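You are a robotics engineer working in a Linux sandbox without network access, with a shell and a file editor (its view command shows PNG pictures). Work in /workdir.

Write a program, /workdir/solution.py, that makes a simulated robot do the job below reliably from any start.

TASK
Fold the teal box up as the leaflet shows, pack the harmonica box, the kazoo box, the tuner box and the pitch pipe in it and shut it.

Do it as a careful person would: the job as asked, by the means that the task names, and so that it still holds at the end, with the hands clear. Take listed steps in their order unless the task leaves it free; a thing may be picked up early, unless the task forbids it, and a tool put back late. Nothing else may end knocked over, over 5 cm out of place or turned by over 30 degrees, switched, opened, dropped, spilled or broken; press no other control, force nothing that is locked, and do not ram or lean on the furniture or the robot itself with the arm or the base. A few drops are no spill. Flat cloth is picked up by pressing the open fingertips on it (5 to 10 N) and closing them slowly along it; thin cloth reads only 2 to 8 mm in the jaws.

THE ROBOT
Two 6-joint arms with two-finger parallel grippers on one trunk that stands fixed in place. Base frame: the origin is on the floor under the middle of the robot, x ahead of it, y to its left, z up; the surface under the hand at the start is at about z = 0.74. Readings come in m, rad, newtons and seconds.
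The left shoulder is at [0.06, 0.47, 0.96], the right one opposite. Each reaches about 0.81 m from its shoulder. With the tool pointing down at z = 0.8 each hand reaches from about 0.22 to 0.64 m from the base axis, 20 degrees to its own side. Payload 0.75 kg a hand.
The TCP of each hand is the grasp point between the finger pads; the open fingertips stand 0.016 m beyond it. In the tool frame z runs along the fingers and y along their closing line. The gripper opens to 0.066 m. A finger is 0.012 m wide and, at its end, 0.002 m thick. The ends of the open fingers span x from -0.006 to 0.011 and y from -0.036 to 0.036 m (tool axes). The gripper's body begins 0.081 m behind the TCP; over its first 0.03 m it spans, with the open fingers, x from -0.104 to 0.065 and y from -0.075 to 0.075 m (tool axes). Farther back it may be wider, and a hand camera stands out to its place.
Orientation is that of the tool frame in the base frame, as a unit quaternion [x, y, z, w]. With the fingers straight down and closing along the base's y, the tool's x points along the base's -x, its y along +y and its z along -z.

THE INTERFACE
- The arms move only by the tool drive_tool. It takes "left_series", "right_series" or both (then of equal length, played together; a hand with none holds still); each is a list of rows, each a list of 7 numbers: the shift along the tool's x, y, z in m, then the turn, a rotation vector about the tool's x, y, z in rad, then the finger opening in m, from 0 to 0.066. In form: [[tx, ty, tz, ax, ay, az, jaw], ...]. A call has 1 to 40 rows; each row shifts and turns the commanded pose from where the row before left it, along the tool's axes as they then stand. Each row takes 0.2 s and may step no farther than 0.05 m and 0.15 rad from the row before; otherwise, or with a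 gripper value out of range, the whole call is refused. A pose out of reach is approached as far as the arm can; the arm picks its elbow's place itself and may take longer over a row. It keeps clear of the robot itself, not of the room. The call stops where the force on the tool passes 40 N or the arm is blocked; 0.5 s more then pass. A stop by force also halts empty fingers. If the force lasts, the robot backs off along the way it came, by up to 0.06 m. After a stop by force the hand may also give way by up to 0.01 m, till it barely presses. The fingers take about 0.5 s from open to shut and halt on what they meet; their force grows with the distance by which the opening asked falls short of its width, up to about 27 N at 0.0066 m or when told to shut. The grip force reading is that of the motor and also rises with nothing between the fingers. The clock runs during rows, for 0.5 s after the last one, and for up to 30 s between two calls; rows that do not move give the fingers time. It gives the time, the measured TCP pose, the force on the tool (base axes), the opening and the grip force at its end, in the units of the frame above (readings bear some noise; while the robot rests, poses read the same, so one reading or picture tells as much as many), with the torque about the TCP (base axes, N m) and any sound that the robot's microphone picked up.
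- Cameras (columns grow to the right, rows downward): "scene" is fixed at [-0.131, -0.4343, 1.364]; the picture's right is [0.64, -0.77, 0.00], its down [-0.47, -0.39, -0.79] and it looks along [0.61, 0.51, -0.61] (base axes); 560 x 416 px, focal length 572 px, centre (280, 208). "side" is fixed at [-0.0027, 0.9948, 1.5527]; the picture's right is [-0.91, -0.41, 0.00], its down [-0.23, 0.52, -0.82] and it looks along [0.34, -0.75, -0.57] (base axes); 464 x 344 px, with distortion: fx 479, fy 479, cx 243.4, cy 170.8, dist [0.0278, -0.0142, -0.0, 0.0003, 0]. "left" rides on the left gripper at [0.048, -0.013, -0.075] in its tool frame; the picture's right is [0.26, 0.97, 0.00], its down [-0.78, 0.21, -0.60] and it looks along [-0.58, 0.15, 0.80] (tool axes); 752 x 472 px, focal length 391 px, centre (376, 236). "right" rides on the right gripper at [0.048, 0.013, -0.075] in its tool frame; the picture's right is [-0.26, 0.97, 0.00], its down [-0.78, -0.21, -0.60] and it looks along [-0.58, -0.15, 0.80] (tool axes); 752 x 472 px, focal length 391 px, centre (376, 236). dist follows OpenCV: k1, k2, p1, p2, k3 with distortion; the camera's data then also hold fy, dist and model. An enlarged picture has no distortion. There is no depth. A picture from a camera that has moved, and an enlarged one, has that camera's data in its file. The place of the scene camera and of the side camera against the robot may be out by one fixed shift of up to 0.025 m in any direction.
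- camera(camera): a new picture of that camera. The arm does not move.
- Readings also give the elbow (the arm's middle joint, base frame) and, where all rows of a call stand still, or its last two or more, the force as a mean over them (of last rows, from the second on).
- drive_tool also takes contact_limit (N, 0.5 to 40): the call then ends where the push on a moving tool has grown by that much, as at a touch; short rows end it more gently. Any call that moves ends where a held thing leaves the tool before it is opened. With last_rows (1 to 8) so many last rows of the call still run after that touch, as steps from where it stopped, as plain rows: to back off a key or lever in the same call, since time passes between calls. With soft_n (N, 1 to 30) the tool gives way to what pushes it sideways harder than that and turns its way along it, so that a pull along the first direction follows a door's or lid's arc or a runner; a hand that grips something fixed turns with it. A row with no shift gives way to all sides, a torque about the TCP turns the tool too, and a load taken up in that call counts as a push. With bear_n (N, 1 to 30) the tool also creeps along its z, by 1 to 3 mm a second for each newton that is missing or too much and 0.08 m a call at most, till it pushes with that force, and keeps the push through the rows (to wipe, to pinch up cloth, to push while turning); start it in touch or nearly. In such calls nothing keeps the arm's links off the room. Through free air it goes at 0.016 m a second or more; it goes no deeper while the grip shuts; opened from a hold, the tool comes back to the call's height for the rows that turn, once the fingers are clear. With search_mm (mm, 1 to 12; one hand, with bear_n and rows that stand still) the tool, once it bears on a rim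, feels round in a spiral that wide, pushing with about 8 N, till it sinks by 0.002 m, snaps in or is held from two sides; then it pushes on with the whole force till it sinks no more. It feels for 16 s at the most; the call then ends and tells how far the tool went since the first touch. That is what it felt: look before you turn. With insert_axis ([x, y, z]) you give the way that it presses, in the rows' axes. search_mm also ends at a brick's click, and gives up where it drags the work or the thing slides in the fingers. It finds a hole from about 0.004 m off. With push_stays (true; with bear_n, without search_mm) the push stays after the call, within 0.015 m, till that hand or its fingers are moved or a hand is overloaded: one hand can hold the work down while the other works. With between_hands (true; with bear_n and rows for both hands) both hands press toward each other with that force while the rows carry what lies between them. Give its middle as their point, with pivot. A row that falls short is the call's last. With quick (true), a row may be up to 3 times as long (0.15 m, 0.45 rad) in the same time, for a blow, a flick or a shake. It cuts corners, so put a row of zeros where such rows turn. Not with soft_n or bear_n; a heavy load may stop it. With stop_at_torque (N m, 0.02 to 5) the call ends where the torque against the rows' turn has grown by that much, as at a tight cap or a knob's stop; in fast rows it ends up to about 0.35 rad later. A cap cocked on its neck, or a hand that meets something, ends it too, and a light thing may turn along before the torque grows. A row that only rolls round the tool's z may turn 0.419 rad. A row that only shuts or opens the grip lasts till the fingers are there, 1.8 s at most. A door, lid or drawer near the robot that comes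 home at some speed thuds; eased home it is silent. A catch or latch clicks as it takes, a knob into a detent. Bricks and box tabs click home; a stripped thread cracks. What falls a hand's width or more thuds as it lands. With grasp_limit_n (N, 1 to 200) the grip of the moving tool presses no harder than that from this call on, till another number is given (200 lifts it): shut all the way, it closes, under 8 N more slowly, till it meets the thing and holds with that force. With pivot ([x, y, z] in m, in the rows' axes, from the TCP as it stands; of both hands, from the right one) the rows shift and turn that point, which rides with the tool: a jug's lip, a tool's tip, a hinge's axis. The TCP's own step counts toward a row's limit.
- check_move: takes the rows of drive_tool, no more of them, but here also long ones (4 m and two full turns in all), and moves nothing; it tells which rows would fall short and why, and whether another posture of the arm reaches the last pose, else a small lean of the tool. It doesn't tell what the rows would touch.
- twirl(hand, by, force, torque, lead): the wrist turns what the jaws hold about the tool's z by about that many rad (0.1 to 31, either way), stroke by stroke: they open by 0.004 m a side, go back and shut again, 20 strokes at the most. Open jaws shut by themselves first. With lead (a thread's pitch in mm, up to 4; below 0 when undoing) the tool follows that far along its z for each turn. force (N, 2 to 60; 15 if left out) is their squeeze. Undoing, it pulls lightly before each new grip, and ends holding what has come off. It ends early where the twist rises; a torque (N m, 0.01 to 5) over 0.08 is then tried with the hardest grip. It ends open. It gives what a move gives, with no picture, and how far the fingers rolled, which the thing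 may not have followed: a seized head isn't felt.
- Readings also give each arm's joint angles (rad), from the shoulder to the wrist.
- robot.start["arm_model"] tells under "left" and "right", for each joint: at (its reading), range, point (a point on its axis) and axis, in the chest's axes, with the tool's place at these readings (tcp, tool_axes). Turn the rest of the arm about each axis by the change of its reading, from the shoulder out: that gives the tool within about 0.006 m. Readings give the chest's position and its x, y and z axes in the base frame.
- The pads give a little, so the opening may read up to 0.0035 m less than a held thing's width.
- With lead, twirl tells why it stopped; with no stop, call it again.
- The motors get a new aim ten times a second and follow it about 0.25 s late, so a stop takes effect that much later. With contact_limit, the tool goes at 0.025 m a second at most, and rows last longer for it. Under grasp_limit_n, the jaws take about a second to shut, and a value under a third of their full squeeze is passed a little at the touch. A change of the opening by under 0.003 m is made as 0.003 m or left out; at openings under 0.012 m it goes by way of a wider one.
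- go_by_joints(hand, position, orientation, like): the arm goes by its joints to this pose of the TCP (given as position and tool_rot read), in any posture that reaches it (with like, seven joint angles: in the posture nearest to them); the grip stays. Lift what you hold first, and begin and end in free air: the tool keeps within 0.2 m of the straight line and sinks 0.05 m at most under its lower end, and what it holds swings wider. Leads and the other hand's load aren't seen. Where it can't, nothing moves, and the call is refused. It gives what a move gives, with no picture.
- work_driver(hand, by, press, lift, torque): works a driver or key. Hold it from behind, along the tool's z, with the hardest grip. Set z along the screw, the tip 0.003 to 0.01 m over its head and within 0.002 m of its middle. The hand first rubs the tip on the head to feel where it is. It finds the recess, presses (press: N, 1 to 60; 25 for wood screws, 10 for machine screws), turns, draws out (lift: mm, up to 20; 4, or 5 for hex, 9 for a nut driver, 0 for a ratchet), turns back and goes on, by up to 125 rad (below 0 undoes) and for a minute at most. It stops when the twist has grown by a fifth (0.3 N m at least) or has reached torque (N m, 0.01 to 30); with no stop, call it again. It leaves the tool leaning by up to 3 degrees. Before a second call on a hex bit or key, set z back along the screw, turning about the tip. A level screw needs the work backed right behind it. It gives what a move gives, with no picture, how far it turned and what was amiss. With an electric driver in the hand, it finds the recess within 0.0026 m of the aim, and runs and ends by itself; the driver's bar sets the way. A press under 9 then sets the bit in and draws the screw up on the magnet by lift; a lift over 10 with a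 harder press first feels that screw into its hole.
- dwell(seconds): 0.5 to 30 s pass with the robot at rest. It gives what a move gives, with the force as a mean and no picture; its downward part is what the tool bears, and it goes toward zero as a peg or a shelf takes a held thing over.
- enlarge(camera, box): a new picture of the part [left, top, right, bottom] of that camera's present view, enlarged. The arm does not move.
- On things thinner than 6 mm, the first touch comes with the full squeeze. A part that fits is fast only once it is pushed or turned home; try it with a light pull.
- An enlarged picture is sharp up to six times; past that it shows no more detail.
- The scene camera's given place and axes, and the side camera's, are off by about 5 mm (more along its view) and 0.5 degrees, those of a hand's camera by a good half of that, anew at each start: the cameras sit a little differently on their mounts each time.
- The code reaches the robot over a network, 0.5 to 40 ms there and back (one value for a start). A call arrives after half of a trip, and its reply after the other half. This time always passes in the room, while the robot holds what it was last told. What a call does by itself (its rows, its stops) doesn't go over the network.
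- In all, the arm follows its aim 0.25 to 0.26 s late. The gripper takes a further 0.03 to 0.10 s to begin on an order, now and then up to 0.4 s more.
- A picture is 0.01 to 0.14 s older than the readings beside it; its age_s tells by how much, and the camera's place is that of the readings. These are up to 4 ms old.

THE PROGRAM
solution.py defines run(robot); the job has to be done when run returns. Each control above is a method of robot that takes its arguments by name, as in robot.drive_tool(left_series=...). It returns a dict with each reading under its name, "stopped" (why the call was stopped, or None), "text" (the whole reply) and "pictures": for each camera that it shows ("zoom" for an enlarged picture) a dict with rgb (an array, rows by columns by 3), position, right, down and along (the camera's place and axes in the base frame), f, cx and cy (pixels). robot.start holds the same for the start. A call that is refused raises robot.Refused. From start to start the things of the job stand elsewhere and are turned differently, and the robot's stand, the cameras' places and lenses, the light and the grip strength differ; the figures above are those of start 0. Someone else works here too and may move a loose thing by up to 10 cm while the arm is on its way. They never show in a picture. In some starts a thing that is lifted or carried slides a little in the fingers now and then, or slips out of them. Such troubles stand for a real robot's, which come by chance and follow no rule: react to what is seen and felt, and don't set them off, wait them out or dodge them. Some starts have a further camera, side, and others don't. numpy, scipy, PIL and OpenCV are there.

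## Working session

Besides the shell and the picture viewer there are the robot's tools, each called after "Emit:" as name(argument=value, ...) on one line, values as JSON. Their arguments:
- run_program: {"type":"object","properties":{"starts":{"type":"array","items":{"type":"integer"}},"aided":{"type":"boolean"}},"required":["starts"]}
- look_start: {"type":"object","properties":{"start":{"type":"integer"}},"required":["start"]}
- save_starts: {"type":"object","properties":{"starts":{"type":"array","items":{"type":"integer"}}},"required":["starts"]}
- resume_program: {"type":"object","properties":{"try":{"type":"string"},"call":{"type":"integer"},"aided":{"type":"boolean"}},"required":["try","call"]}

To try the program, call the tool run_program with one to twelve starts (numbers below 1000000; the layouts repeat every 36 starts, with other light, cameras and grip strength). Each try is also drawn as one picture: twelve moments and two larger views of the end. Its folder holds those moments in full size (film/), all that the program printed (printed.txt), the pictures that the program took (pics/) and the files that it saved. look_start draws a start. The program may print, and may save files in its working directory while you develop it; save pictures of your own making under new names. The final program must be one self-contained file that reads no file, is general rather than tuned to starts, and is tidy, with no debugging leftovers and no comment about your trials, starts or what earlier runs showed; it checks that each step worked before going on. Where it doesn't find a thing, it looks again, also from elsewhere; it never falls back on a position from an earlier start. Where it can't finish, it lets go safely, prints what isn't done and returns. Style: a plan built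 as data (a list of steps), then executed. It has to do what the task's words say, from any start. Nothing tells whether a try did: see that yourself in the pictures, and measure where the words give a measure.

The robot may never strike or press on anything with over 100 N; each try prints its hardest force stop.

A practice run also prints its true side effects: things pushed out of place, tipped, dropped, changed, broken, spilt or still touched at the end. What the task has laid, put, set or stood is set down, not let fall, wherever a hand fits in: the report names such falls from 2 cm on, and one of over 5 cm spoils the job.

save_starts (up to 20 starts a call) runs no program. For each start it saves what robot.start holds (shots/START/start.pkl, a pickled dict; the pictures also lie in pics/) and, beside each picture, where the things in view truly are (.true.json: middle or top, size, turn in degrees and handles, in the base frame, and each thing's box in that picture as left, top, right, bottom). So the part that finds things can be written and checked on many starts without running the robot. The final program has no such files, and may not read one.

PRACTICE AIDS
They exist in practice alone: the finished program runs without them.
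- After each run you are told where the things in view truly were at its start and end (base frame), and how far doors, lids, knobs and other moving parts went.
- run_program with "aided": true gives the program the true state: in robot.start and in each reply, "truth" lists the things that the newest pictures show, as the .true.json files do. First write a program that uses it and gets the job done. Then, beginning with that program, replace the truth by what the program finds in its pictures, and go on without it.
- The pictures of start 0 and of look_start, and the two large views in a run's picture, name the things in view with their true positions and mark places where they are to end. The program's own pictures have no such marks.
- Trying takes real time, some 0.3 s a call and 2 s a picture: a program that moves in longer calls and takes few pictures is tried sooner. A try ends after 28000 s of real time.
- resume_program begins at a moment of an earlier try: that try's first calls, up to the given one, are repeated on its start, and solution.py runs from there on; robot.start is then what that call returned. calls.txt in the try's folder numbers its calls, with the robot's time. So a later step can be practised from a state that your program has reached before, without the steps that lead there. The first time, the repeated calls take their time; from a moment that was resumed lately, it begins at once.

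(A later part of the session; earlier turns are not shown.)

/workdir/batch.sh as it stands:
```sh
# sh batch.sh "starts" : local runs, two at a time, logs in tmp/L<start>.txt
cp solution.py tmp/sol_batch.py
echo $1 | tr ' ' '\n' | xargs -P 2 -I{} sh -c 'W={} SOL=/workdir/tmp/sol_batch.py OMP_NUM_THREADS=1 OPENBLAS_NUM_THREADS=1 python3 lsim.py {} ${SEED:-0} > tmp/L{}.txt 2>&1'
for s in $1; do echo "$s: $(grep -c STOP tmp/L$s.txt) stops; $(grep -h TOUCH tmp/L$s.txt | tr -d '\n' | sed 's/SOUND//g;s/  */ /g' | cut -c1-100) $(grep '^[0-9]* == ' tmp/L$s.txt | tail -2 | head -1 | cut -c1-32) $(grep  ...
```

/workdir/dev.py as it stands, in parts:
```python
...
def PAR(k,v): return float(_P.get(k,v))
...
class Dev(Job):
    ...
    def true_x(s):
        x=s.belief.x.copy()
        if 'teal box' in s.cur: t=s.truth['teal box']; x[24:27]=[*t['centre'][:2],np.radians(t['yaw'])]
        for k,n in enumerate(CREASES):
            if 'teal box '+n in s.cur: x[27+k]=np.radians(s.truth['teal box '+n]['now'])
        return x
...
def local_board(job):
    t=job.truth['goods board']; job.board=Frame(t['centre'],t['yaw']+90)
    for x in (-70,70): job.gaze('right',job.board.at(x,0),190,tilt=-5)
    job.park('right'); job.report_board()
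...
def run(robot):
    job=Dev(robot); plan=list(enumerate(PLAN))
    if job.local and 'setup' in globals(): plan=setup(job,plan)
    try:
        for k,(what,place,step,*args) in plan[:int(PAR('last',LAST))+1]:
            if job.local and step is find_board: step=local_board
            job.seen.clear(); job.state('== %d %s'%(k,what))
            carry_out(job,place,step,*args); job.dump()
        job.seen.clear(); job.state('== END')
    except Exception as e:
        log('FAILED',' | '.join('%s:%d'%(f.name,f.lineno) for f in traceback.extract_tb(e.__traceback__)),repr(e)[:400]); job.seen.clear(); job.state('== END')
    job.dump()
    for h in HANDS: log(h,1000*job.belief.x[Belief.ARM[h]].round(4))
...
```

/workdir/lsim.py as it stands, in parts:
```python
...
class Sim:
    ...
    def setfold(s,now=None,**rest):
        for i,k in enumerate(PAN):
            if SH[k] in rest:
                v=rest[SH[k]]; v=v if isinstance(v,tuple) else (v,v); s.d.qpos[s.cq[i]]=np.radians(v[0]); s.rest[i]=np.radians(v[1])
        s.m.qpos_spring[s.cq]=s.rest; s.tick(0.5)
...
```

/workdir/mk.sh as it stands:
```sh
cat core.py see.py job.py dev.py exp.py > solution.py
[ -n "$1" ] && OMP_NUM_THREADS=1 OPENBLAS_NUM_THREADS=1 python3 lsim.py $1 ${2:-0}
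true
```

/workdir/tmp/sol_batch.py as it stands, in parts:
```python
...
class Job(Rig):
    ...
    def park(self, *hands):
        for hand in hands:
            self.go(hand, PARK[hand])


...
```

```bash
cd /workdir && for s in 0 1 4; do echo "--- $s"; awk '/== 9 /,/== 12 /' runs/047_start$s/log.txt | cut -c1-170 | head -50; done; grep -n "== " runs/047_start0/log.txt | cut -c1-120
```

```text
--- 0
476 == 9 bend the wall top box 372,197,-1 LS=82 RS=85 LF=78 RF=77 LB=-7 RB=-12 
481 look39 l 188/192 | WT=-0~0.5 sd0.9 err 2,3,1 
    touch z 0.5 press 21 F 26 u -1.1 gap 57.3 of 58.9 grip 8
503   fold 38 WT=28 IW=15 gap 54.7 of 56.0
510 look40 l 205/211 box 370,202,-1 WT=8 IW=-1 | WT=7~1.1 sd0.9 err 1,2,0 
    touch z 0.8 press 19 F 20 u 1.5 gap 62.3 of 63.0 grip 8
532   fold 55 WT=45 IW=14 gap 55.2 of 58.5
538 look41 l 160/167 box 368,208,-1 WT=18 IW=-1 | WT=17~1.6 sd0.9 err 2,3,-0 
538 == 10 raise the front wall and roll the inner wall over box 368,208,-1 LS=82 RS=85 LF=78 RF=77 LB=-7 RB=-12 WT=18 
540 look42 l 156/162 | WT=17~1.5 sd0.8 err 2,3,-0 
558   up 13,36 FW=15 WT=40 IW=9 
560   up 42,35 FW=40 
562   up 16,19 FW=16 WT=20 IW=1 
570   up 41,35 RS=81 FW=48 WT=31 IW=5 
572   up 88,35 LS=78 FW=92 LF=97 RF=98 
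574   up 88,55 LF=106 RF=108 WT=49 IW=9 
575   up 89,86 LS=81 LF=113 RF=113 WT=63 
588   taken LS=92 RS=92 RF=97 WT=84 IW=17 gap 34.3
597   curl LF=90 RF=90 WT=98 IW=51 gap 28.8
602   curl WT=70 IW=110 gap 8.7
   SOUND heard: click, click
608 look44 l 156/158 box 372,211,-1 WT=80 IW=98 | FW=89~0.6 sd0.8 err 1,2,-0 
608 == 11 press the tabs home box 372,211,-1 LS=90 RS=90 FW=90 LF=90 RF=90 LB=-7 RB=-12 WT=80 IW=98 
616   pressed WT=90 IW=89 tip [ 52.7 -71.8  51.1] F [2.4, -1.8, 33.3]
626   pressed tip [-52.4 -72.   52. ] F [3.2, -3.8, 37.7]
628 == 12 turn the left back ear in box 372,211,-1 LS=90 RS=90 FW=89 LF=90 RF=90 LB=-7 RB=-12 WT=92 IW=87 
--- 1
465 == 9 bend the wall top box 360,171,0 LS=79 RS=84 LF=77 RF=76 RB=-10 
469 look39 l 180/194 | WT=-0~0.5 sd0.9 err 2,2,0 
    touch z 1.3 press 20 F 22 u -0.6 gap 59.0 of 60.1 grip 8
490   fold 38 WT=20 IW=22 gap 56.3 of 57.5
497 look40 l 190/195 box 357,175,0 WT=4 IW=5 | WT=8~1.1 sd0.9 err 2,1,0 WT+4
    touch z 1.4 press 18 F 25 u -0.3 gap 58.3 of 59.5 grip 7
516   fold 52 WT=22 IW=38 gap 53.0 of 55.9
522 look41 l 154/158 WT=5 IW=11 | WT=14~1.6 sd0.9 err 2,1,-0 WT+9 IW-10
   RESCUE wall top
    touch z 1.2 press 15 F 21 u -1.3 gap 58.0 of 62.0 grip 9
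537   fold 49 WT=19 IW=50 gap 48.0 of 56.0
544 look42 l 145/159 box 354,179,0 WT=6 IW=21 | WT=23~2.0 sd0.9 err 4,1,-0 WT+17 IW-19
   RESCUE wall top
    touch z 1.0 press 18 F 23 u 0.1 gap 53.0 of 60.4 grip 6
553   fold 46 WT=16 IW=69 gap 40.5 of 52.4
560 look43 l 147/160 WT=5 IW=23 | WT=22~2.3 sd0.9 err 3,2,1 WT+17 IW-20
   RESCUE wall top
    touch z 0.5 press 18 F 27 u -0.8 gap 54.8 of 61.1 grip 8
570   fold 47 WT=19 IW=75 gap 37.2 of 53.7
577 look44 l 144/158 box 353,183,-1 WT=5 IW=26 | WT=24~2.5 sd0.9 err 3,2,0 WT+19 IW-22
   RESCUE wall top
    touch z 0.5 press 16 F 24 u -0.9 gap 57.5 of 60.8 grip 5
596   fold 49 WT=18 IW=70 gap 41.0 of 55.6
604 look45 l 146/158 WT=6 IW=26 | WT=22~2.6 sd0.9 err 3,1,0 WT+17 IW-20
   RESCUE wall top
    touch z 1.4 press 19 F 26 u -0.7 gap 53.7 of 61.6 grip 4
613   fold 48 WT=20 IW=75 gap 37.0 of 52.9
620 look46 l 149/159 box 353,187,-2 WT=5 IW=28 | WT=22~2.7 sd0.9 err 3,1,1 WT+17 IW-19
   RESCUE wall top
    touch z 0.5 press 17 F 25 u -0.3 gap 54.5 of 62.3 grip 0
629   fold 47 WT=19 IW=74 gap 38.2 of 53.5
637 look47 l 153/161 box 351,191,-2 WT=5 IW=29 | WT=21~2.8 sd0.9 err 2,2,0 WT+16 IW-18
   RESCUE wall top
    touch z 1.0 press 18 F 27 u -0.8 gap 54.0 of 60.6 grip 8
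646   fold 47 WT=18 IW=73 gap 38.5 of 53.2
654 look48 l 153/160 box 351,194,-3 WT=5 IW=29 | WT=20~2.8 sd0.9 err 3,2,1 WT+14 IW-16
   RESCUE wall top
    touch z 0.9 press 18 F 26 u -0.3 gap 56.0 of 61.4 grip 6
664   fold 47 WT=18 IW=73 gap 39.0 of 54.6
670 look49 l 153/159 WT=5 IW=30 | WT=18~2.8 sd0.9 err 3,1,1 WT+13 IW-14
   RESCUE wall top
    touch z 0.8 press 15 F 24 u -1.0 gap 55.8 of 62.3 grip 7
680   fold 47 WT=18 IW=73 gap 39.8 of 54.5
687 look50 l 157/164 box 351,199,-3 WT=5 IW=30 | WT=17~2.8 sd0.9 err 2,1,-0 WT+12 IW-13
   RESCUE wall top
    touch z 1.3 press 16 F 25 u -0.4 gap 56.8 of 61.7 grip 5
705   fold 49 WT=15 IW=76 gap 39.3 of 55.1
FAILED run:1575 | bend_wall_top:1041 | crease:1032 Failed('the wall top does not stay bent')
710 == END box 350,202,-4 LS=79 RS=84 LF=76 RF=76 RB=-10 WT=5 IW=31 
left [-12.1  -1.9   2.3   6.8  -1.7  42.7   1.1   0.4  -1.   -5.3  -2.4  -0.8]
--- 4
444 == 9 bend the wall top box 374,198,0 LS=82 RS=83 LF=77 RF=76 LB=-6 RB=-6 
448 look38 l 175/193 | WT=-0~0.5 sd1.0 err 4,-2,-0 
    touch z 0.9 press 20 F 22 u 0.1 gap 58.9 of 61.2 grip 8
465   fold 38 WT=21 IW=23 gap 56.0 of 57.4
472 look39 l 171/194 box 371,202,0 WT=4 IW=5 | WT=8~1.2 sd1.0 err 5,-2,-1 WT+4
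    touch z 1.1 press 17 F 23 u -0.4 gap 58.5 of 60.9 grip 7
487   fold 54 WT=24 IW=38 gap 52.8 of 55.8
493 look40 l 137/160 WT=5 IW=11 | WT=14~1.6 sd1.0 err 4,-2,-1 WT+8 IW-10
   RESCUE wall top
    touch z 1.4 press 16 F 24 u 0.1 gap 58.0 of 62.2 grip 6
510   fold 49 WT=20 IW=51 gap 48.9 of 56.0
517 look41 l 133/158 box 369,205,0 WT=6 IW=17 | WT=18~2.0 sd1.0 err 5,-2,-1 WT+12 IW-15
   RESCUE wall top
    touch z 1.4 press 18 F 27 u -0.1 gap 55.6 of 61.6 grip 6
527   fold 48 WT=16 IW=62 gap 45.1 of 54.3
535 look42 l 138/159 WT=6 IW=21 | WT=20~2.3 sd1.0 err 6,-1,-1 WT+14 IW-19
   RESCUE wall top
    touch z 0.8 press 14 F 24 u -0.4 gap 55.1 of 62.6 grip 2
547   fold 48 WT=17 IW=73 gap 39.1 of 53.9
554 look43 l 139/172 box 367,208,0 WT=6 IW=25 | WT=24~2.5 sd1.0 err 5,-2,-1 WT+19 IW-21
   RESCUE wall top
    touch z 1.2 press 17 F 28 u -0.1 gap 51.1 of 60.6 grip 1
564   fold 46 WT=21 IW=74 gap 35.3 of 51.1
571 look44 l 125/160 WT=5 IW=29 | WT=25~2.6 sd1.0 err 6,-1,-0 WT+20 IW-23
   RESCUE wall top
    touch z 1.2 press 18 F 26 u -0.3 gap 51.1 of 60.0 grip 1
583   fold 45 WT=18 IW=78 gap 34.4 of 51.1
590 look45 l 125/159 WT=5 IW=29 | WT=23~2.8 sd1.0 err 6,-1,-1 WT+18 IW-21
   RESCUE wall top
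    touch z 1.0 press 16 F 26 u -0.3 gap 50.6 of 59.9 grip 3
600   fold 43 WT=18 IW=75 gap 35.6 of 50.7
607 look46 l 131/160 WT=5 IW=31 | WT=24~2.8 sd1.0 err 5,0,-1 WT+18 IW-22
   RESCUE wall top
    touch z 1.2 press 17 F 29 u -0.1 gap 53.3 of 61.2 grip 2
618   fold 45 WT=16 IW=76 gap 36.0 of 52.7
624 look47 l 139/159 WT=6 IW=30 | WT=20~2.9 sd1.0 err 6,-1,-1 WT+15 IW-18
   RESCUE wall top
    touch z 0.9 press 18 F 29 u -0.4 gap 52.0 of 61.6 grip 1
634   fold 46 WT=16 IW=81 gap 34.5 of 51.7
642 look48 l 137/161 box 365,213,-1 WT=6 IW=31 | WT=20~2.9 sd1.0 err 5,-1,-1 WT+14 IW-16
   RESCUE wall top
    touch z 1.6 press 15 F 24 u 0.1 gap 51.7 of 59.5 grip 2
652   fold 46 WT=16 IW=78 gap 35.3 of 51.5
659 look49 l 138/161 WT=6 IW=32 | WT=18~2.9 sd1.0 err 5,-0,-1 WT+12 IW-14
   RESCUE wall top
    touch z 1.4 press 15 F 27 u -0.8 gap 53.9 of 61.6 grip 2
670   fold 48 WT=17 IW=78 gap 38.4 of 53.1
FAILED run:1575 | bend_wall_top:1041 | crease:1032 Failed('the wall top does not stay bent')
676 == END box 365,214,-1 LS=82 RS=82 LF=77 RF=76 LB=-6 RB=-6 WT=6 IW=32 
left [ 11.1  -1.  -11.1 -10.8 -14.3 -62.2   0.   -1.4  -4.9  -1.5  -2.    1.2]
1:0 == 0 find the blank box 390,88,-11 
3:0 == 1 sight the left hand box 390,88,-11 
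10:30 == 2 sight the right hand box 390,88,-11 
16:57 == 3 find the board box 390,88,-11 
20:69 == 4 draw the blank near box 390,88,-11 
22:73 == 5 raise the left side box 390,88,-11 
42:211 == 6 raise the right side box 382,91,-11 LS=82 LF=-7 LB=-7 
61:352 == 7 turn the left front ear in box 382,202,-1 LS=81 RS=85 LF=-7 RF=-12 LB=-7 RB=-12 
67:421 == 8 turn the right front ear in box 376,196,-2 LS=82 RS=84 LF=78 RF=-12 LB=-7 RB=-12 
71:476 == 9 bend the wall top box 372,197,-1 LS=82 RS=85 LF=78 RF=77 LB=-7 RB=-12 
79:538 == 10 raise the front wall and roll the inner wall over box 368,208,-1 LS=82 RS=85 LF=78 RF=77 LB=-7 RB=-12 WT=18
93:608 == 11 press the tabs home box 372,211,-1 LS=90 RS=90 FW=90 LF=90 RF=90 LB=-7 RB=-12 WT=80 IW=98 
96:628 == 12 turn the left back ear in box 372,211,-1 LS=90 RS=90 FW=89 LF=90 RF=90 LB=-7 RB=-12 WT=92 IW=87 
103:679 == 13 turn the right back ear in box 426,118,0 LS=92 RS=90 FW=89 LF=90 RF=90 LB=85 RB=-12 WT=92 IW=87 
108:716 == 14 fold the left wing box 426,118,0 LS=92 RS=91 FW=89 LF=90 RF=90 LB=85 RB=84 WT=95 IW=84 
127:859 == 15 fold the right wing box 411,122,1 LS=91 RS=91 FW=89 LF=90 RF=90 LB=85 RB=84 WT=95 IW=84 LW=92 
140:955 == 16 fold the flap box 399,135,-1 LS=91 RS=91 FW=89 LF=90 RF=90 LB=85 RB=84 WT=95 IW=84 LW=92 RW=94 
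152:1032 == 17 raise the back wall box 400,128,0 LS=91 RS=91 FW=89 LF=90 RF=90 LB=85 RB=84 WT=95 IW=84 FL=51 LW=92 RW=94
161:1100 == 18 pack the tuner box box 360,83,-20 LS=90 RS=90 FW=89 BW=32 LF=90 RF=90 LB=86 RB=85 WT=94 IW=85 FL=51 LW=92
170:1134 == 19 pack the pitch pipe box 360,84,-21 LS=90 RS=90 FW=89 BW=32 LF=90 RF=90 LB=86 RB=85 WT=94 IW=85 FL=51 LW=9
175:1158 == 20 pack the kazoo box box 360,84,-21 LS=90 RS=90 FW=89 BW=32 LF=90 RF=90 LB=86 RB=85 WT=94 IW=85 FL=51 LW=92
180:1184 == 21 pack the harmonica box box 361,84,-21 LS=90 RS=90 FW=89 BW=32 LF=90 RF=90 LB=86 RB=85 WT=94 IW=85 FL=51 L
185:1210 == 22 shut the lid box 363,83,-20 LS=90 RS=90 FW=89 BW=32 LF=90 RF=90 LB=86 RB=84 WT=94 IW=85 FL=51 LW=92 RW=94
197:1275 == END box 361,78,-21 LS=90 RS=90 FW=89 BW=87 LF=90 RF=90 LB=89 RB=89 WT=94 IW=85 LID=94 FL=86 LW=92 RW=94 
```

```bash
cd /workdir && cat see.py
```

```text
import cv2
from scipy.spatial import ConvexHull

TABLE = 0.74


def rectangle(x0, x1, y0, y1):
    return [(x0, y0), (x1, y0), (x1, y1), (x0, y1)]


def mirrored(outline):
    return [(-x, y) for x, y in outline[::-1]]


def blank():
    """The panels of the blank: parent, a point of the crease, its axis and convex outlines (mm, in the flat)."""
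    tab = [(38.3, -181.3), (68.3, -181.3), (71.3, -178.3), (35.3, -178.3)]
    panels = {
        'floor': (None, (0, 0), (1, 0), [rectangle(-96.5, 96.5, -76.5, 76.5)]),
        'front wall': ('floor', (0, -76.5), (-1, 0), [rectangle(-98.5, 98.5, -124.6, -76.5)]),
        'wall top': ('front wall', (0, -124.6), (-1, 0), [rectangle(-94, 94, -131.5, -124.6)]),
        'inner wall': ('wall top', (0, -131.5), (-1, 0),
                       [[(-91, -178.3), (91, -178.3), (94, -131.5), (-94, -131.5)], tab, mirrored(tab)]),
        'back wall': ('floor', (0, 76.5), (1, 0), [rectangle(-96.7, 96.7, 76.5, 124.5)]),
        'lid': ('back wall', (0, 124.5), (1, 0), [rectangle(-93, 93, 124.5, 267.5)]),
        'lid flap': ('lid', (0, 267.5), (1, 0), [[(-87.3, 267.5), (87.3, 267.5), (75.5, 307.3), (-75.5, 307.3)]])}
    for side, sx in (('left ', -1), ('right ', 1)):
        on = mirrored if sx < 0 else list
        panels[side + 'side'] = ('floor', (96.5 * sx, 0), (0, -sx), [on(rectangle(96.5, 145, -74, 74))])
        panels[side + 'front ear'] = (side + 'side', (0, -73.3), (-1, 0),
                                      [on([(100.3, -133.2), (132.7, -133.2), (143, -113.3), (143, -73.3), (100.3, -73.3)])])
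        panels[side + 'back ear'] = (side + 'side', (0, 73.3), (1, 0),
                                     [on([(100.3, 73.3), (143, 73.3), (143, 108.2), (132.7, 128.2), (100.3, 128.2)])])
        panels[side + 'lid wing'] = ('lid', (92.5 * sx, 0), (0, -sx),
                                     [on([(93, 131), (100, 133.5), (108, 138.5), (115.5, 146), (123, 157), (132, 176),
                                          (132, 245.5), (93, 261)])])
    return panels


PANELS = blank()
CREASES = list(PANELS)[1:]


class Piece:
    """A convex piece of card: its bounding planes and points along its outline, in the flat."""

    def __init__(self, panel, outline):
        self.panel = panel
        corners = np.array(outline, float) / 1000
        sides = np.roll(corners, -1, 0) - corners
        lengths = np.linalg.norm(sides, axis=1)
        out = np.c_[sides[:, 1] / lengths, -sides[:, 0] / lengths, 0 * lengths]
        self.corners = np.array([(x, y, z) for x, y in corners for z in (0, 0.003)])
        self.normals = np.vstack([out, UP, -UP])
        self.levels = np.r_[(out[:, :2] * corners).sum(1), 0.003, 0]
        self.beyond = np.c_[corners + sides / 2, 0.0015 + 0 * lengths] + 0.0045 * out
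        self.cut = np.zeros(len(self.normals), bool)
        spots = [(i, s) for i, length in enumerate(lengths) for s in np.linspace(0.003, length - 0.003, int(length / 0.005))]
        self.edge = np.repeat([i for i, s in spots], 2)
        self.points = np.array([np.r_[corners[i] + sides[i] * s / lengths[i], z] for i, s in spots for z in (0, 0.003)])

    def holds(self, points):
        return (points @ self.normals.T < self.levels).all(1)


PIECES = [Piece(name, outline) for name, panel in PANELS.items() for outline in panel[3]]
for _piece in PIECES:
    _piece.cut[:-2] = ~np.any([other.holds(_piece.beyond) for other in PIECES], 0)


def unfold(place, angles):
    """Pose of every panel, and the twists of the creases, for a place (x, y, yaw) and crease angles."""
    poses, twists = {'floor': (turn(place[2] * UP), np.r_[place[:2], TABLE])}, []
    for name, angle in zip(CREASES, angles):
        parent, point, axis, _ = PANELS[name]
        (R, t), point, axis = poses[parent], np.r_[point, 1.5] / 1000, np.r_[axis, 0.0]
        r = turn(axis * angle)
        poses[name] = R @ r, t + R @ (point - r @ point)
        twists.append(twist(R @ axis, R @ point + t))
    return poses, np.array(twists)


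def twist(axis, point):
    return np.r_[np.cross(point, axis), axis]


def hangs_on(name):
    return [] if name == 'floor' else [CREASES.index(name)] + hangs_on(PANELS[name][0])


def first_hit(eye, rays, poses):
    """For each ray the piece that it meets first (-1 for none), and whether it ends on anything but teal."""
    near, which, bare = np.full(len(rays), np.inf), np.full(len(rays), -1), np.ones(len(rays), bool)
    for k, piece in enumerate(PIECES):
        R, t = poses[piece.panel]
        rate = rays @ R @ piece.normals.T + 1e-12
        s = (piece.levels - piece.normals @ (R.T @ (eye - t))) / rate
        entry = np.where(rate < 0, s, -np.inf)
        hit = (entry.max(1) < np.where(rate > 0, s, np.inf).min(1)) & (entry.max(1) > 0) & (entry.max(1) < near)
        near[hit], which[hit], bare[hit] = entry[hit].max(1), k, piece.cut[entry[hit].argmax(1)]
    return which, bare


FINGER = np.array([(x, y, z) for xs, ys, z in (((-4, 8), (-0.5, 3), 17.5), ((-25, 24), (4, 30), -50)) for x in xs for y in ys]) / 1000


class View:
    """A picture with even colours, and the place from which it was taken."""

    def __init__(self, picture, gain):
        self.rgb = cv2.GaussianBlur(picture['rgb'].astype(np.float32) * gain, (0, 0), 0.7)
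        self.f, self.centre = picture['f'], np.array([picture['cx'], picture['cy']]) - 0.5
        self.eye = np.array(picture['position'], float)
        self.R = Rot.from_matrix(np.column_stack([picture['right'], picture['down'], picture['along']])).as_matrix()
        self.open = np.ones(self.rgb.shape[:2], np.float32)
        self.coloured_ground = 0 * self.open
        red, green, blue = cv2.split(self.rgb)
        self.teal = np.minimum(green, 1.15 * blue) - red - 2 * np.maximum(blue - 1.15 * green, 0)
        self.teal_share = self.teal / (green + 14)

    def ride(self, p, R, gap):
        """Note how the camera sits on the tool, and blank out the fingers."""
        self.mount = R.T @ (self.eye - p), R.T @ self.R
        for sign in (1, -1):
            self.paint(self.open, ((FINGER + [0, gap / 2, 0]) * [1, sign, 1]) @ R.T + p, 0, 25)

    def paint(self, image, solid, value, rim=1):
        outline = cv2.convexHull(self.pixels(solid)[0].astype(np.int32))
        cv2.fillConvexPoly(image, outline, value)
        cv2.polylines(image, [outline], True, 0, rim)

    def pixels(self, points):
        local = (points - self.eye) @ self.R
        depth = np.maximum(local[..., 2], 0.004)
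        return local[..., :2] / depth[..., None] * self.f + self.centre, depth

    def rays(self, pixels):
        return np.c_[(pixels - self.centre) / self.f, np.ones(len(pixels))] @ self.R.T

    def read(self, image, pixels):
        if pixels.size == 0:
            return np.zeros(pixels.shape[:2])
        return cv2.remap(image, pixels.astype(np.float32), None, cv2.INTER_LINEAR)

    def colours(self):
        """Hue in degrees, how surely there is a colour at all, and brightness against that of the table."""
        hue, saturation, value = cv2.split(cv2.cvtColor(self.rgb, cv2.COLOR_RGB2HSV))
        light = np.percentile(value[(saturation < 0.25) & (self.open > 0)], 75)
        return hue, np.clip((saturation * value - 9) / 14, 0, 1), value / light

    def outline(self, poses):
        """Points of the box where teal should give way to something else in this picture, with normals that way."""
        rows = []
        for k, piece in enumerate(PIECES):
            R, t = poses[piece.panel]
            rows.append(np.c_[piece.points @ R.T + t, np.cross(UP, piece.normals[piece.edge]) @ R.T, 20 * k + piece.edge])
        rows = np.vstack(rows)
        at, depth = self.pixels(rows[:, :3])
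        normal = (self.pixels(rows[:, :3] + 1e-4 * rows[:, 3:6])[0] - at) @ [[0, 1], [-1, 0]]
        normal /= np.linalg.norm(normal, axis=1)[:, None] + 1e-12
        across = at + np.array([-2.7, -0.7, 0.7, 2.7])[:, None, None] * normal
        keep = (depth > 0.05) & (self.read(self.open, across).min(0) > 0.99)
        rows, at, depth, normal = (a[keep] for a in (rows, at, depth, normal))
        hit, bare = (a.reshape(4, -1) for a in first_hit(self.eye, self.rays(across[:, keep].reshape(-1, 2)), poses))
        line = rows[:, 6].astype(int)
        keep = (bare[0] == bare[1]) & (bare[1] != bare[2]) & (bare[2] == bare[3]) & (hit[1:3] == line // 20).any(0)
        normal[bare[0]] *= -1
        return tuple(a[keep] for a in (rows[:, :3], line, at, depth, normal))

    def crossings(self, at, normal, reach):
        """Up to four places along each normal, nearest first, where teal ends."""
        steps = np.arange(-reach - 4, reach + 4.5, 0.5)
        line = at[:, None] + steps[:, None] * normal[:, None]
        amount, share, seen = (self.read(image, line) for image in (self.teal, self.teal_share, self.open))
        teal = share > 0.22
        i, k = np.nonzero(teal[:, 3:-12] & teal[:, 7:-8] & ~teal[:, 8:-7] & (seen[:, :-15] > 0.99) & (seen[:, 15:] > 0.99))
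        near = amount[i[:, None], k[:, None] + np.arange(2, 13)]
        high, low = near[:, :4].max(1, initial=0), np.maximum(near[:, 6:].min(1, initial=255), -10)
        near = np.minimum.accumulate(np.where(np.arange(11) < near[:, :4].argmax(1)[:, None], high[:, None], near), 1)
        level = (high + low)[:, None] / 2
        where = steps[k + 2] + 0.5 * np.clip((near[:, :-1] - level) / (near[:, :-1] - near[:, 1:] + 1e-6), 0, 1).sum(1)
        found = np.full((len(at), 4), 1e3)
        count = np.zeros(len(at), int)
        for j in np.argsort(np.abs(where)):
            if count[i[j]] < 4 and high[j] - low[j] > 12:
                found[i[j], count[i[j]]] = where[j]
                count[i[j]] += 1
        return found


def match(views, solids, score, middle, radius, yaws, cell):
    """Where near a middle, and how turned, convex solids best cover the pixels of a score; gives shift, turn and merit."""
    size = max(np.linalg.norm((solid - middle)[:, :2], axis=1).max() for solid in solids) + 0.02
    size += max((solid[:, 2] - middle[2]).max() for solid in solids)
    half, n = int(size / cell), int(radius / cell)
    grid = np.arange(-half - n, half + n + 1) * cell
    plane = middle + np.stack(np.broadcast_arrays(grid[None], grid[:, None], 0), -1)
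    total, area = np.zeros((len(yaws), 2 * n + 1, 2 * n + 1)), 0
    for view in views:
        flat = view.read(score(view) * view.open, view.pixels(plane)[0])
        for k, yaw in enumerate(yaws):
            shape = np.zeros((2 * half + 1,) * 2, np.uint8)
            for solid in solids:
                rays = (solid - middle) @ Rz(yaw).T + middle - view.eye
                spots = view.eye + rays * ((middle[2] - view.eye[2]) / np.minimum(rays[:, 2], -0.01))[:, None]
                cv2.fillConvexPoly(shape, cv2.convexHull(np.int32(16 * (half + (spots - middle)[:, :2] / cell))), 1, shift=4)
            rim = cv2.dilate(shape, np.ones((7, 7))) - shape
            total[k] += cv2.matchTemplate(flat, np.float32(shape) - 0.5 * np.float32(rim), cv2.TM_CCORR)
        area += shape.sum()
    k, row, column = np.unravel_index(total.argmax(), total.shape)
    return cell * np.array([column - n, row - n, 0]), yaws[k], total.max() / area


def teal_score(view):
    return np.clip((view.teal_share - 0.15) * 10, -0.3, 1)


def hue_score(middle, width):
    def score(view):
        hue, sure, _ = view.colours()
        return sure * np.where(np.abs((hue - middle + 180) % 360 - 180) < width, 1, -1).astype(np.float32)
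    return score


def metal_score(view):
    """Black, or without colour over a coloured ground, since the pitch pipe may glare."""
    _, sure, light = view.colours()
    return np.float32((1 - sure) * np.clip(3.2 - 4 * light, view.coloured_ground, 1) - sure)


def board_score(view):
    hue, sure, light = view.colours()
    wood = np.where((hue > 27) & (hue < 44), 1, np.where(view.teal_share > 0.1, -1, 0.6))
    return np.float32(np.clip(5 * light - 2, 0, 1) * (sure * wood + sure - 1))


class Belief:
    """What is known of both arms' errors, of the box's place and of its creases, with the uncertainty of it all."""
    ARM = {'left': slice(0, 12), 'right': slice(12, 24)}
    PLACE, ANGLES, SLACK = np.arange(24, 27), np.arange(27, 41), np.arange(41, 47)
    PLAY = np.repeat([0.0005, 0.0015], 3)

    def __init__(self):
        self.x = np.zeros(47)
        arm = [0.012] * 3 + [0.04] * 3 + [0.003] * 3 + [0.005] * 3
        self.P = np.diag(np.r_[arm, arm, 0.03, 0.03, 0.1, [0.002] * 14, self.PLAY] ** 2)

    def loosen(self, index, spread):
        self.P[index, index] += np.square(spread)

    @staticmethod
    def index(crease):
        """Where a crease's angle is kept. The wall top is too narrow to see, so its angle counts to the inner wall."""
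        return Belief.ANGLES[[CREASES.index(name) for name in ['wall top'] * (crease == 'inner wall') + [crease]]]

    def unsure(self, crease):
        return doubt(self.P, crease)

    def expect(self, crease, angle, spread):
        k = self.index(crease)
        self.reset(k, angle / len(k), 0.002)
        self.P[np.ix_(k, k)] += (spread / len(k)) ** 2

    def solids(self, x):
        poses = unfold(x[self.PLACE], x[self.ANGLES])[0]
        return [piece.corners @ poses[piece.panel][0].T + poses[piece.panel][1] for piece in PIECES]

    def place_camera(self, view, arm, x):
        """Set the view's camera by the state x; gives the twists by which the state moves it."""
        own, slack = x[self.ARM[arm.name]], x[self.SLACK]
        p, R, axes, points = arm.chain(view.joints + own[:6])
        view.eye = p + R @ (view.mount[0] + own[6:9] + slack[:3])
        view.R = R @ turn(own[9:] + slack[3:]) @ view.mount[1]
        loose = [np.r_[axis, 0, 0, 0] for axis in R.T] + [twist(axis, view.eye) for axis in R.T]
        twists = np.zeros((47, 6))
        twists[self.ARM[arm.name]] = [twist(*joint) for joint in zip(axes, points)] + loose
        twists[self.SLACK] = loose
        return twists

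    def compare(self, view, arm, x, reach):
        """Offsets of the picture's edges from the box's outline, their spread, and how the state changes them."""
        twists = -self.place_camera(view, arm, x)
        poses, twists[self.ANGLES] = unfold(x[self.PLACE], x[self.ANGLES])
        twists[self.PLACE] = [np.eye(6)[0], np.eye(6)[1], twist(UP, poses['floor'][1])]
        points, line, at, depth, normal = view.outline(poses)
        pull = np.c_[normal * view.f, -(normal * (at - view.centre)).sum(1)] / depth[:, None] @ view.R.T
        J = np.c_[pull, np.cross(points, pull)] @ twists.T
        piece = line // 20
        J[:, self.ANGLES] *= MOVED_BY[piece]
        noise = np.hypot(0.5, 0.0003 * view.f / depth)
        return view.crossings(at, normal, reach), J, noise, np.sqrt(1 + np.bincount(line)[line] / 3), piece, at

    def fit(self, view, arm, x, widest):
        """Refine x on the picture; gives the state, its covariance, and which outline points found their edge."""
        prior = np.linalg.inv(self.P)
        for width in [w for w in (24, 12, 6, 3) if w < widest] + [1.5, 1.2]:
            found, J, noise, shared, piece, at = self.compare(view, arm, x, 3 * width + 2)
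            scale = np.maximum(np.minimum(width, np.sqrt(((J @ self.P) * J).sum(1))), 1.3 * noise)
            step, information = np.zeros(47), prior
            for _ in range(6):
                offset = np.take_along_axis(found, np.abs(found - (J @ step)[:, None]).argmin(1)[:, None], 1)[:, 0]
                miss = np.abs(offset - J @ step) / scale
                weight = (miss < 4) / (1 + miss ** 2) ** 2 / (np.maximum(noise, scale / 3) * shared) ** 2
                information = prior + J.T @ (J * weight[:, None])
                step = np.linalg.solve(information, J.T @ (weight * offset) + prior @ (self.x - x))
            x = x + step
        return Fit(x, np.linalg.inv(information), np.abs(offset - J @ step) < 2.5 * noise, piece, at)

    def accept(self, fit):
        self.x, self.P = fit.x.copy(), fit.P.copy()
        self.reset(self.SLACK, 0, self.PLAY)

    def reset(self, index, value, spread):
        self.x[index], self.P[index], self.P[:, index] = value, 0, 0
        self.loosen(index, spread)


class Fit:
    """A state fitted to a picture, and which points of the outline found their edge."""

    def __init__(self, x, P, found, piece, at):
        self.x, self.P, self.found, self.piece, self.at = x, P, found, piece, at
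        self.merit = 2 * found.sum() - len(found)
        self.good = found.sum() >= max(25, 0.6 * len(found))

    def shows(self, crease, least):
        own = self.found[MOVED_BY[self.piece, CREASES.index(crease)]]
        return own.sum() >= max(least, 0.65 * len(own)) and not doubt(self.P, crease)


def doubt(P, crease):
    k = Belief.index(crease)
    return P[np.ix_(k, k)].sum() > np.radians(3.5) ** 2


MOVED_BY = np.array([np.isin(np.arange(14), hangs_on(piece.panel)) for piece in PIECES])


def even_gain(rgb):
    """Gains that make the grey table top grey."""
    pixels = rgb.reshape(-1, 3)[::7].astype(np.float32)
    pixels = pixels[(pixels.min(1) > 0.72 * pixels.max(1)) & (pixels.max(1) > 70) & (pixels.max(1) < 245)]
    grey = np.median(pixels / pixels.mean(1)[:, None], 0)
    return np.float32(1 / grey)
```

```bash
cd /workdir
cat > exp.py <<'E'
def setup(job,plan):
    first=int(PAR('first',0))
    if not first: return plan
    f={}
    if first>5: f.update(LS=PAR('S',81),RS=PAR('S',81)+2,LB=-7,RB=-10)
    if first>7: f.update(LF=77,RF=77)
    if 'FW' in _P: f.update(FW=PAR('FW',0),WT=PAR('WT',0),IW=PAR('IW',0))
    job.robot.setfold(**f); job.belief.x=job.true_x(); job.park('right','left'); local_board(job); job.robot.trace=int(PAR('trace',0))
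    return [p if first<=p[0]<=PAR('last',99) else None for p in plan if first<=p[0]<=PAR('last',99)]
E
sed -i "s/for k,(what,place,step,\*args) in plan\[:int(PAR('last',LAST))+1\]:/for k,(what,place,step,*args) in [p for p in plan if p[0]<=PAR('last',LAST)]:/" dev.py
sh mk.sh
for r in 0.95 0.85; do (W=a$r BOX="(0.375,0.195,0)" PAR="first=8 last=9" CFG="IW=$r var=0" OMP_NUM_THREADS=1 python3 lsim.py 1 > tmp/a$r.txt 2>&1 &) ; done; sleep 45; for r in 0.95 0.85; do echo $r; grep -v "touch z\|look\|^left\|^right" tmp/a$r.txt | cut -c1-140 | head -30; done
```

```text
0.95
board at [ 0.473 -0.205] -20.0 err [0. 0.] 0.0
10 == 8 bend the inner wall box 374,194,0 LS=81 RS=83 LF=77 RF=77 LB=-7 RB=-10 
25   fold 38 WT=17 IW=20 gap 49.7 of 58.5
40   fold 52 box 375,203,0 WT=16 IW=35 gap 46.6 of 57.4
45 == 9 raise the front wall and roll the inner wall over box 374,205,0 LS=81 RS=83 LF=77 RF=77 LB=-7 RB=-10 WT=4 IW=12 
    place [0.375 0.175] 0 cost 25 slack [75, 47]
81   up 13,34 FW=11 WT=18 IW=32 
83   up 42,33 FW=38 
85   up 16,17 FW=13 WT=7 IW=17 
89   up 41,33 FW=42 WT=17 IW=28 
91   up 88,33 FW=91 LF=93 RF=93 IW=24 
93   up 88,55 RS=81 LF=100 RF=102 WT=23 IW=31 
94   up 89,86 WT=45 IW=46 
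105   taken LS=90 RS=90 FW=88 LF=90 RF=90 WT=91 IW=50 gap 33.7
114   curl box 371,179,0 WT=95 IW=60 gap 29.3
117   curl box 373,181,0 FW=90 WT=66 IW=114 gap 8.5
    tell [np.int64(38), np.int64(71), np.int64(48), np.int64(63)]
125 == END box 375,173,0 LS=89 RS=89 FW=89 LF=90 RF=90 LB=-7 RB=-10 WT=81 IW=98 
sim 125s real 11s
0.85
board at [ 0.473 -0.205] -20.0 err [0. 0.] 0.0
10 == 8 bend the inner wall box 374,194,0 LS=81 RS=83 LF=77 RF=77 LB=-7 RB=-10 
25   fold 38 WT=8 IW=29 gap 46.8 of 58.5
40   fold 54 box 375,207,0 WT=7 IW=48 gap 45.6 of 56.7
45 == 9 raise the front wall and roll the inner wall over box 374,208,0 LS=81 RS=83 LF=77 RF=77 LB=-7 RB=-10 IW=20 
    place [0.375 0.175] 0 cost 25 slack [75, 47]
81   up 14,38 FW=10 WT=11 IW=46 
83   up 42,37 FW=36 
85   up 16,21 FW=14 WT=2 IW=27 
89   up 41,37 FW=40 WT=11 IW=45 
91   up 88,37 FW=91 LF=91 RF=91 WT=8 IW=36 
93   up 88,55 RF=94 WT=13 IW=47 
94   up 89,86 IW=94 
105   taken RF=90 IW=116 gap 36.3
114   curl LS=86 RS=86 WT=19 IW=125 gap 31.8
117   curl WT=39 gap 16.8
120   curl box 374,173,0 LS=88 RS=88 WT=52 IW=128 gap 8.1
    tell [np.int64(37), np.int64(72), np.int64(45), np.int64(64)]
129 TROUBLE close_front:1277 Failed('the inner wall is not in its slots')
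    place [0.375 0.175] 0 cost 25 slack [75, 47]
186   taken box 369,216,-4 tilt45 RS=75 FW=58 LF=81 WT=29 gap 33.9
194   curl tilt41 RS=70 FW=46 LF=78 RF=69 IW=67 gap 31.5
197   curl box 367,194,0 tilt49 FW=49 RF=73 WT=26 IW=73 gap 21.6
201   curl box 369,187,0 tilt53 FW=53 gap 11.9
    tell [np.int64(36), np.int64(71), np.int64(44), np.int64(62)]
209 TROUBLE close_front:1277 Failed('the inner wall is not in its slots')
    place [0.375 0.175] 0 cost 25 slack [75, 47]
269   taken box 371,209,-5 tilt51 RS=75 FW=53 WT=30 gap 33.4
277   curl box 364,201,-1 tilt50 RS=71 RF=73 gap 31.0
280   curl box 368,186,0 tilt55 WT=26 gap 18.3
```

```bash
cd /workdir && cat > par.sh <<'E'
# sh par.sh "tag:ENV=.. ENV=..:start" ... : local runs two at a time -> tmp/<tag>.txt
cp solution.py tmp/sol_par.py
for a in "$@"; do echo "$a"; done | xargs -d '\n' -P 2 -I{} sh -c 'a="{}"; t=${a%%:*}; r=${a#*:}; e=${r%:*}; s=${r##*:}; eval "$e W=$t SOL=/workdir/tmp/sol_par.py OMP_NUM_THREADS=1 OPENBLAS_NUM_THREADS=1 python3 lsim.py $s > tmp/$t.txt 2>&1"'
E
export BOX="(0.375,0.195,0)" PAR="first=8 last=8"
sh par.sh "a1:CFG='IW=1.0 var=0':1" "a2:CFG='IW=1.05 var=0':1" "a3:CFG='IW=1.1 var=0':1" "a4:CFG='IW=1.2 var=0':1"; for t in a1 a2 a3 a4; do grep "fold\|END" tmp/$t.txt | cut -c1-120| sed 's/LS=.*RB=-10//'; done; grep -h "fold" runs/030_start2/log.txt runs/03[1-3]_start2/log.txt | head
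```

```text
25   fold 38 WT=23 IW=14 gap 50.1 of 58.5
40   fold 52 box 375,201,0 WT=36 IW=14 gap 49.5 of 57.3
45 == END box 375,202,0  WT=13 
25   fold 38 WT=23 IW=13 gap 50.0 of 58.5
40   fold 52 box 375,201,0 WT=38 IW=12 gap 49.8 of 57.3
45 == END box 374,202,0  WT=14 
25   fold 38 WT=24 IW=12 gap 49.9 of 58.5
40   fold 53 box 375,201,0 WT=39 IW=12 gap 49.6 of 57.2
45 == END box 374,202,0  WT=14 
25   fold 38 WT=25 IW=11 gap 50.2 of 58.5
40   fold 53 box 375,201,0 WT=41 IW=11 gap 49.5 of 57.0
45 == END box 374,202,0  WT=16 
```

```bash
cd /workdir && unset BOX PAR; CFG="var=0.05 IW=1.1" sh batch.sh "1 13"; for s in 1 13; do awk '/== 10 /,0' tmp/L$s.txt | grep -v "touch z\|look\|^left\|^right\|  fold" | cut -c1-150 | sed 's/LS=.*RF=9[0-9]//' | head -70; done
```

```text
1: 4 stops;  863 == 18 pack the kazoo box box run:1811 | carry_out:1712 Failed(Failed('the box is not where it was'))
13: 4 stops;  920 == 18 pack the kazoo box box run:1811 | carry_out:1712 Failed(Failed('the box is not where it was'))
460 == 10 press the tabs home box 375,174,0  WT=83 IW=96 
   STOP force 41
467   pressed WT=90 IW=90 tip [ 53.  -71.6  51.7] F [ 0.11253463 -0.10400662  0.54946241]
476   pressed tip [-52.9 -71.3  51.2] F [-0.96105671  0.75941088 38.77329024]
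482 == 11 turn the left back ear in box 375,174,0  WT=85 IW=95 
    place [0.42 0.12] 0 cost 10 slack [76, 21]
508   pinned tip [ 20.9 -69.4  55. ] F [ 0.29848057 -0.19657725 29.41749268]
517   swept LB=164 WT=90 IW=90 
528 == 12 turn the right back ear in box 419,123,0  LB=90 WT=84 IW=96 
537   pinned tip [ 20.3 -69.1  55. ] F [-1.80109327 -1.75089598 29.36638176]
547   swept RB=163 WT=90 IW=90 
558 == 13 fold the left wing box 418,122,0  LB=89 RB=89 WT=84 IW=96 
618   laid 166 box 415,123,0 LW=165 
627 == 14 fold the right wing box 412,123,0  LB=89 RB=89 WT=81 IW=98 LW=92 
   STOP force 40
686   laid 166 box 390,117,6 RW=165 
695 == 15 fold the flap box 394,118,6  LB=89 RB=89 WT=81 IW=98 LW=90 RW=91 
743 == 16 raise the back wall box 380,111,4  LB=89 RB=89 WT=81 IW=98 FL=53 LW=90 RW=89 
    place [0.36 0.09] -20 cost 0 slack [24, 48, 61, 109]
768   pinned WT=84 tip [  9.9 -68.8  55.1] F [ 1.15521194  1.25511927 29.07577031]
776   lifted tilt1 BW=58 WT=90 IW=89 LID=10 FL=46 gap 1.6
781   lowered BW=23 LID=-1 FL=53 
790   upright BW=90 LID=9 
805 == 17 pack the harmonica box box 359,90,-20  LB=89 RB=89 WT=84 IW=96 FL=52 LW=90 RW=89 
818   gripped box 360,92,-20 tilt 14 gap 33.1 grip 22
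829 TROUBLE box 361,94,-20 pack:1643 Failed('the box is not where it was')
851   gripped box 363,98,-19 tilt 17 gap 33.1 grip 22
863 == 18 pack the kazoo box box 364,99,-19  LB=89 RB=89 WT=81 IW=98 FL=52 LW=90 RW=89 
876   gripped tilt 14 gap 29.1 grip 22
889 TROUBLE pack:1643 Failed('the box is not where it was')
912   gripped box 363,101,-20 tilt 14 gap 29.1 grip 22
924 TROUBLE pack:1643 Failed('the box is not where it was')
946   gripped tilt 14 gap 29.1 grip 22
958 TROUBLE pack:1643 Failed('the box is not where it was')
981   gripped tilt 14 gap 29.1 grip 22
994 TROUBLE box 361,106,-23 pack:1643 Failed('the box is not where it was')
FAILED run:1811 | carry_out:1712 Failed(Failed('the box is not where it was'))
1001 == END box 361,106,-23  LB=89 RB=89 WT=81 IW=98 FL=52 LW=90 RW=89 
sim 1001s real 77s
485 == 10 press the tabs home box 375,192,0  WT=84 IW=96 
   STOP force 41
492   pressed WT=90 IW=90 tip [ 52.4 -72.2  51.7] F [0.16800905 0.14892998 1.02996783]
   STOP force 40
498   pressed tip [-53.6 -72.1  51.7] F [-1.12060024  1.22794469 -0.97013569]
503 == 11 turn the left back ear in box 375,192,0  WT=85 IW=94 
    place [0.43  0.125] 0 cost 10 slack [66, 15]
526   pinned WT=85 IW=94 tip [ 20.7 -69.   54.9] F [-0.44298337 -1.07569997 29.45452789]
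535   swept LB=164 WT=90 IW=90 
546 == 12 turn the right back ear in box 430,127,0  LB=90 WT=84 IW=95 
555   pinned tip [ 21.8 -70.4  54.9] F [-0.23608632  0.2212473  27.77201841]
564   swept RB=163 WT=89 IW=90 
575 == 13 fold the left wing box 430,127,0  LB=89 RB=89 WT=84 IW=95 
637   laid 166 box 426,126,0 LW=166 
645 == 14 fold the right wing box 424,126,0  LB=89 RB=88 WT=82 IW=97 LW=92 
703   laid 166 box 412,128,1 RW=165 
712 == 15 fold the flap box 416,129,1  LB=89 RB=88 WT=82 IW=97 LW=90 RW=92 
760 == 16 raise the back wall box 403,126,0  LB=89 RB=88 WT=82 IW=97 FL=49 LW=90 RW=90 
    place [0.34  0.105] -20 cost 25 slack [18, 46, 55, 104]
786   pinned tip [ 10.6 -68.9  55.1] F [ 0.31094132  0.93283398 28.61999781]
795   lifted tilt1 BW=56 WT=90 IW=89 LID=10 FL=44 gap 1.8
799   lowered BW=22 LID=-1 FL=48 
808   upright BW=90 LID=8 
823 == 17 pack the harmonica box box 342,108,-19  LB=89 RB=88 WT=84 IW=95 FL=48 LW=90 RW=90 
836   gripped box 342,110,-19 tilt 17 gap 33.1 grip 22
847 TROUBLE pack:1643 Failed('the box is not where it was')
873   gripped box 343,117,-20 tilt 18 gap 33.1 grip 22
884 TROUBLE pack:1643 Failed('the box is not where it was')
908   gripped box 344,123,-21 tilt 20 gap 33.1 grip 22
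920 == 18 pack the kazoo box box 346,122,-21  LB=89 RB=88 WT=82 IW=97 FL=48 LW=90 RW=90 
933   gripped tilt 17 gap 29.1 grip 22
946 TROUBLE pack:1643 Failed('the box is not where it was')
970   gripped tilt 17 gap 29.1 grip 22
982 TROUBLE pack:1643 Failed('the box is not where it was')
1007   gripped tilt 17 gap 29.1 grip 22
1018 TROUBLE pack:1643 Failed('the box is not where it was')
1043   gripped tilt 17 gap 29.1 grip 22
1053 TROUBLE pack:1643 Failed('the box is not where it was')
FAILED run:1811 | carry_out:1712 Failed(Failed('the box is not where it was'))
1061 == END box 344,128,-23  LB=89 RB=88 WT=82 IW=97 FL=48 LW=90 RW=90 
sim 1061s real 82s
```

```bash
cd /workdir && awk '/== 17 /,0' tmp/L1.txt | cut -c1-150 | head -24; grep -h "TOUCH\|STOP" tmp/L1.txt tmp/L13.txt; awk '/== 18 /,/== 22/' runs/047_start0/log.txt | cut -c1-150
```

```text
805 == 17 pack the harmonica box box 359,90,-20 LS=89 RS=89 FW=89 BW=41 LF=90 RF=90 LB=89 RB=89 WT=84 IW=96 FL=52 LW=90 RW=89 
818   gripped box 360,92,-20 tilt 14 gap 33.1 grip 22
822 look69 r BAD 23/23 |  sd1.5
829 TROUBLE box 361,94,-20 pack:1643 Failed('the box is not where it was')
839 look70 l 83/83 |  sd1.1
851   gripped box 363,98,-19 tilt 17 gap 33.1 grip 22
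855 look72 r 25/25 |  sd1.5
863 == 18 pack the kazoo box box 364,99,-19 LS=89 RS=89 FW=89 BW=41 LF=90 RF=90 LB=89 RB=89 WT=81 IW=98 FL=52 LW=90 RW=89 
876   gripped tilt 14 gap 29.1 grip 22
881 look77 r BAD 16/16 |  sd1.5
889 TROUBLE pack:1643 Failed('the box is not where it was')
899 look78 l 85/85 |  sd1.1
912   gripped box 363,101,-20 tilt 14 gap 29.1 grip 22
916 look80 r BAD 18/18 |  sd1.5
924 TROUBLE pack:1643 Failed('the box is not where it was')
934 look81 l 84/84 |  sd1.1
946   gripped tilt 14 gap 29.1 grip 22
950 look83 r BAD 17/17 box 362,103,-21 |  sd1.5
958 TROUBLE pack:1643 Failed('the box is not where it was')
968 look84 l 86/86 |  sd1.1
981   gripped tilt 14 gap 29.1 grip 22
985 look86 r BAD 18/18 |  sd1.5
994 TROUBLE box 361,106,-23 pack:1643 Failed('the box is not where it was')
FAILED run:1811 | carry_out:1712 Failed(Failed('the box is not where it was'))
   STOP force 40
   STOP force 41
   STOP force 41
   STOP force 40
   STOP force 40
   STOP force 42
   STOP force 41
   STOP force 40
1100 == 18 pack the tuner box box 360,83,-20 LS=90 RS=90 FW=89 BW=32 LF=90 RF=90 LB=86 RB=85 WT=94 IW=85 FL=51 LW=92 RW=94 
   spot72 tuner box cell 4 merit 0.51 err [7. 3.] 12 z 0.759 tilt 0
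   spot72 pitch pipe cell 4 merit 0.58 err [15.  7.] -5 z 0.757 tilt 0
   spot72 kazoo box cell 4 merit 0.79 err [4. 2.] 0 z 0.759 tilt 0
   spot72 harmonica box cell 4 merit 0.75 err [5. 4.] 3 z 0.759 tilt 0
   spot73 tuner box cell 4 merit 1.09 err [3. 3.] 6 z 0.759 tilt 0
   spot73 tuner box cell 1 merit 0.95 err [3. 2.] 0 z 0.759 tilt 0
1119   gripped tuner box tilt 21 gap 42.3 grip 27
   spot75 tuner box cell 2 merit 1.06 err [4. 5.] 0 z 0.754 tilt 0
1134 == 19 pack the pitch pipe box 360,84,-21 LS=90 RS=90 FW=89 BW=32 LF=90 RF=90 LB=86 RB=85 WT=94 IW=85 FL=51 LW=92 RW=94 
   spot76 pitch pipe cell 4 merit 0.86 err [-1.  3.] -62 z 0.757 tilt 0
   spot76 pitch pipe cell 1 merit 0.63 err [4. 2.] -62 z 0.757 tilt 0
1142   gripped pitch pipe tilt 6 gap 46.0 grip 28
   spot78 pitch pipe cell 2 merit 0.52 err [3. 2.] -62 z 0.752 tilt 0
1158 == 20 pack the kazoo box box 360,84,-21 LS=90 RS=90 FW=89 BW=32 LF=90 RF=90 LB=86 RB=85 WT=94 IW=85 FL=51 LW=92 RW=94 
   spot79 kazoo box cell 4 merit 0.90 err [4. 6.] 0 z 0.759 tilt 0
   spot79 kazoo box cell 1 merit 0.82 err [4. 6.] 0 z 0.759 tilt 0
1169   gripped kazoo box tilt 15 gap 28.3 grip 27
   spot81 kazoo box cell 2 merit 0.79 err [4. 3.] -3 z 0.754 tilt 0
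1184 == 21 pack the harmonica box box 361,84,-21 LS=90 RS=90 FW=89 BW=32 LF=90 RF=90 LB=86 RB=85 WT=94 IW=85 FL=51 LW=92 RW=94 
   spot82 harmonica box cell 4 merit 0.72 err [5. 4.] 3 z 0.759 tilt 0
   spot82 harmonica box cell 1 merit 0.64 err [4. 2.] 0 z 0.759 tilt 0
1195   gripped harmonica box tilt 18 gap 33.1 grip 26
   spot84 harmonica box cell 2 merit 0.79 err [6. 5.] 0 z 0.754 tilt 0
1210 == 22 shut the lid box 363,83,-20 LS=90 RS=90 FW=89 BW=32 LF=90 RF=90 LB=86 RB=84 WT=94 IW=85 FL=51 LW=92 RW=94 
```

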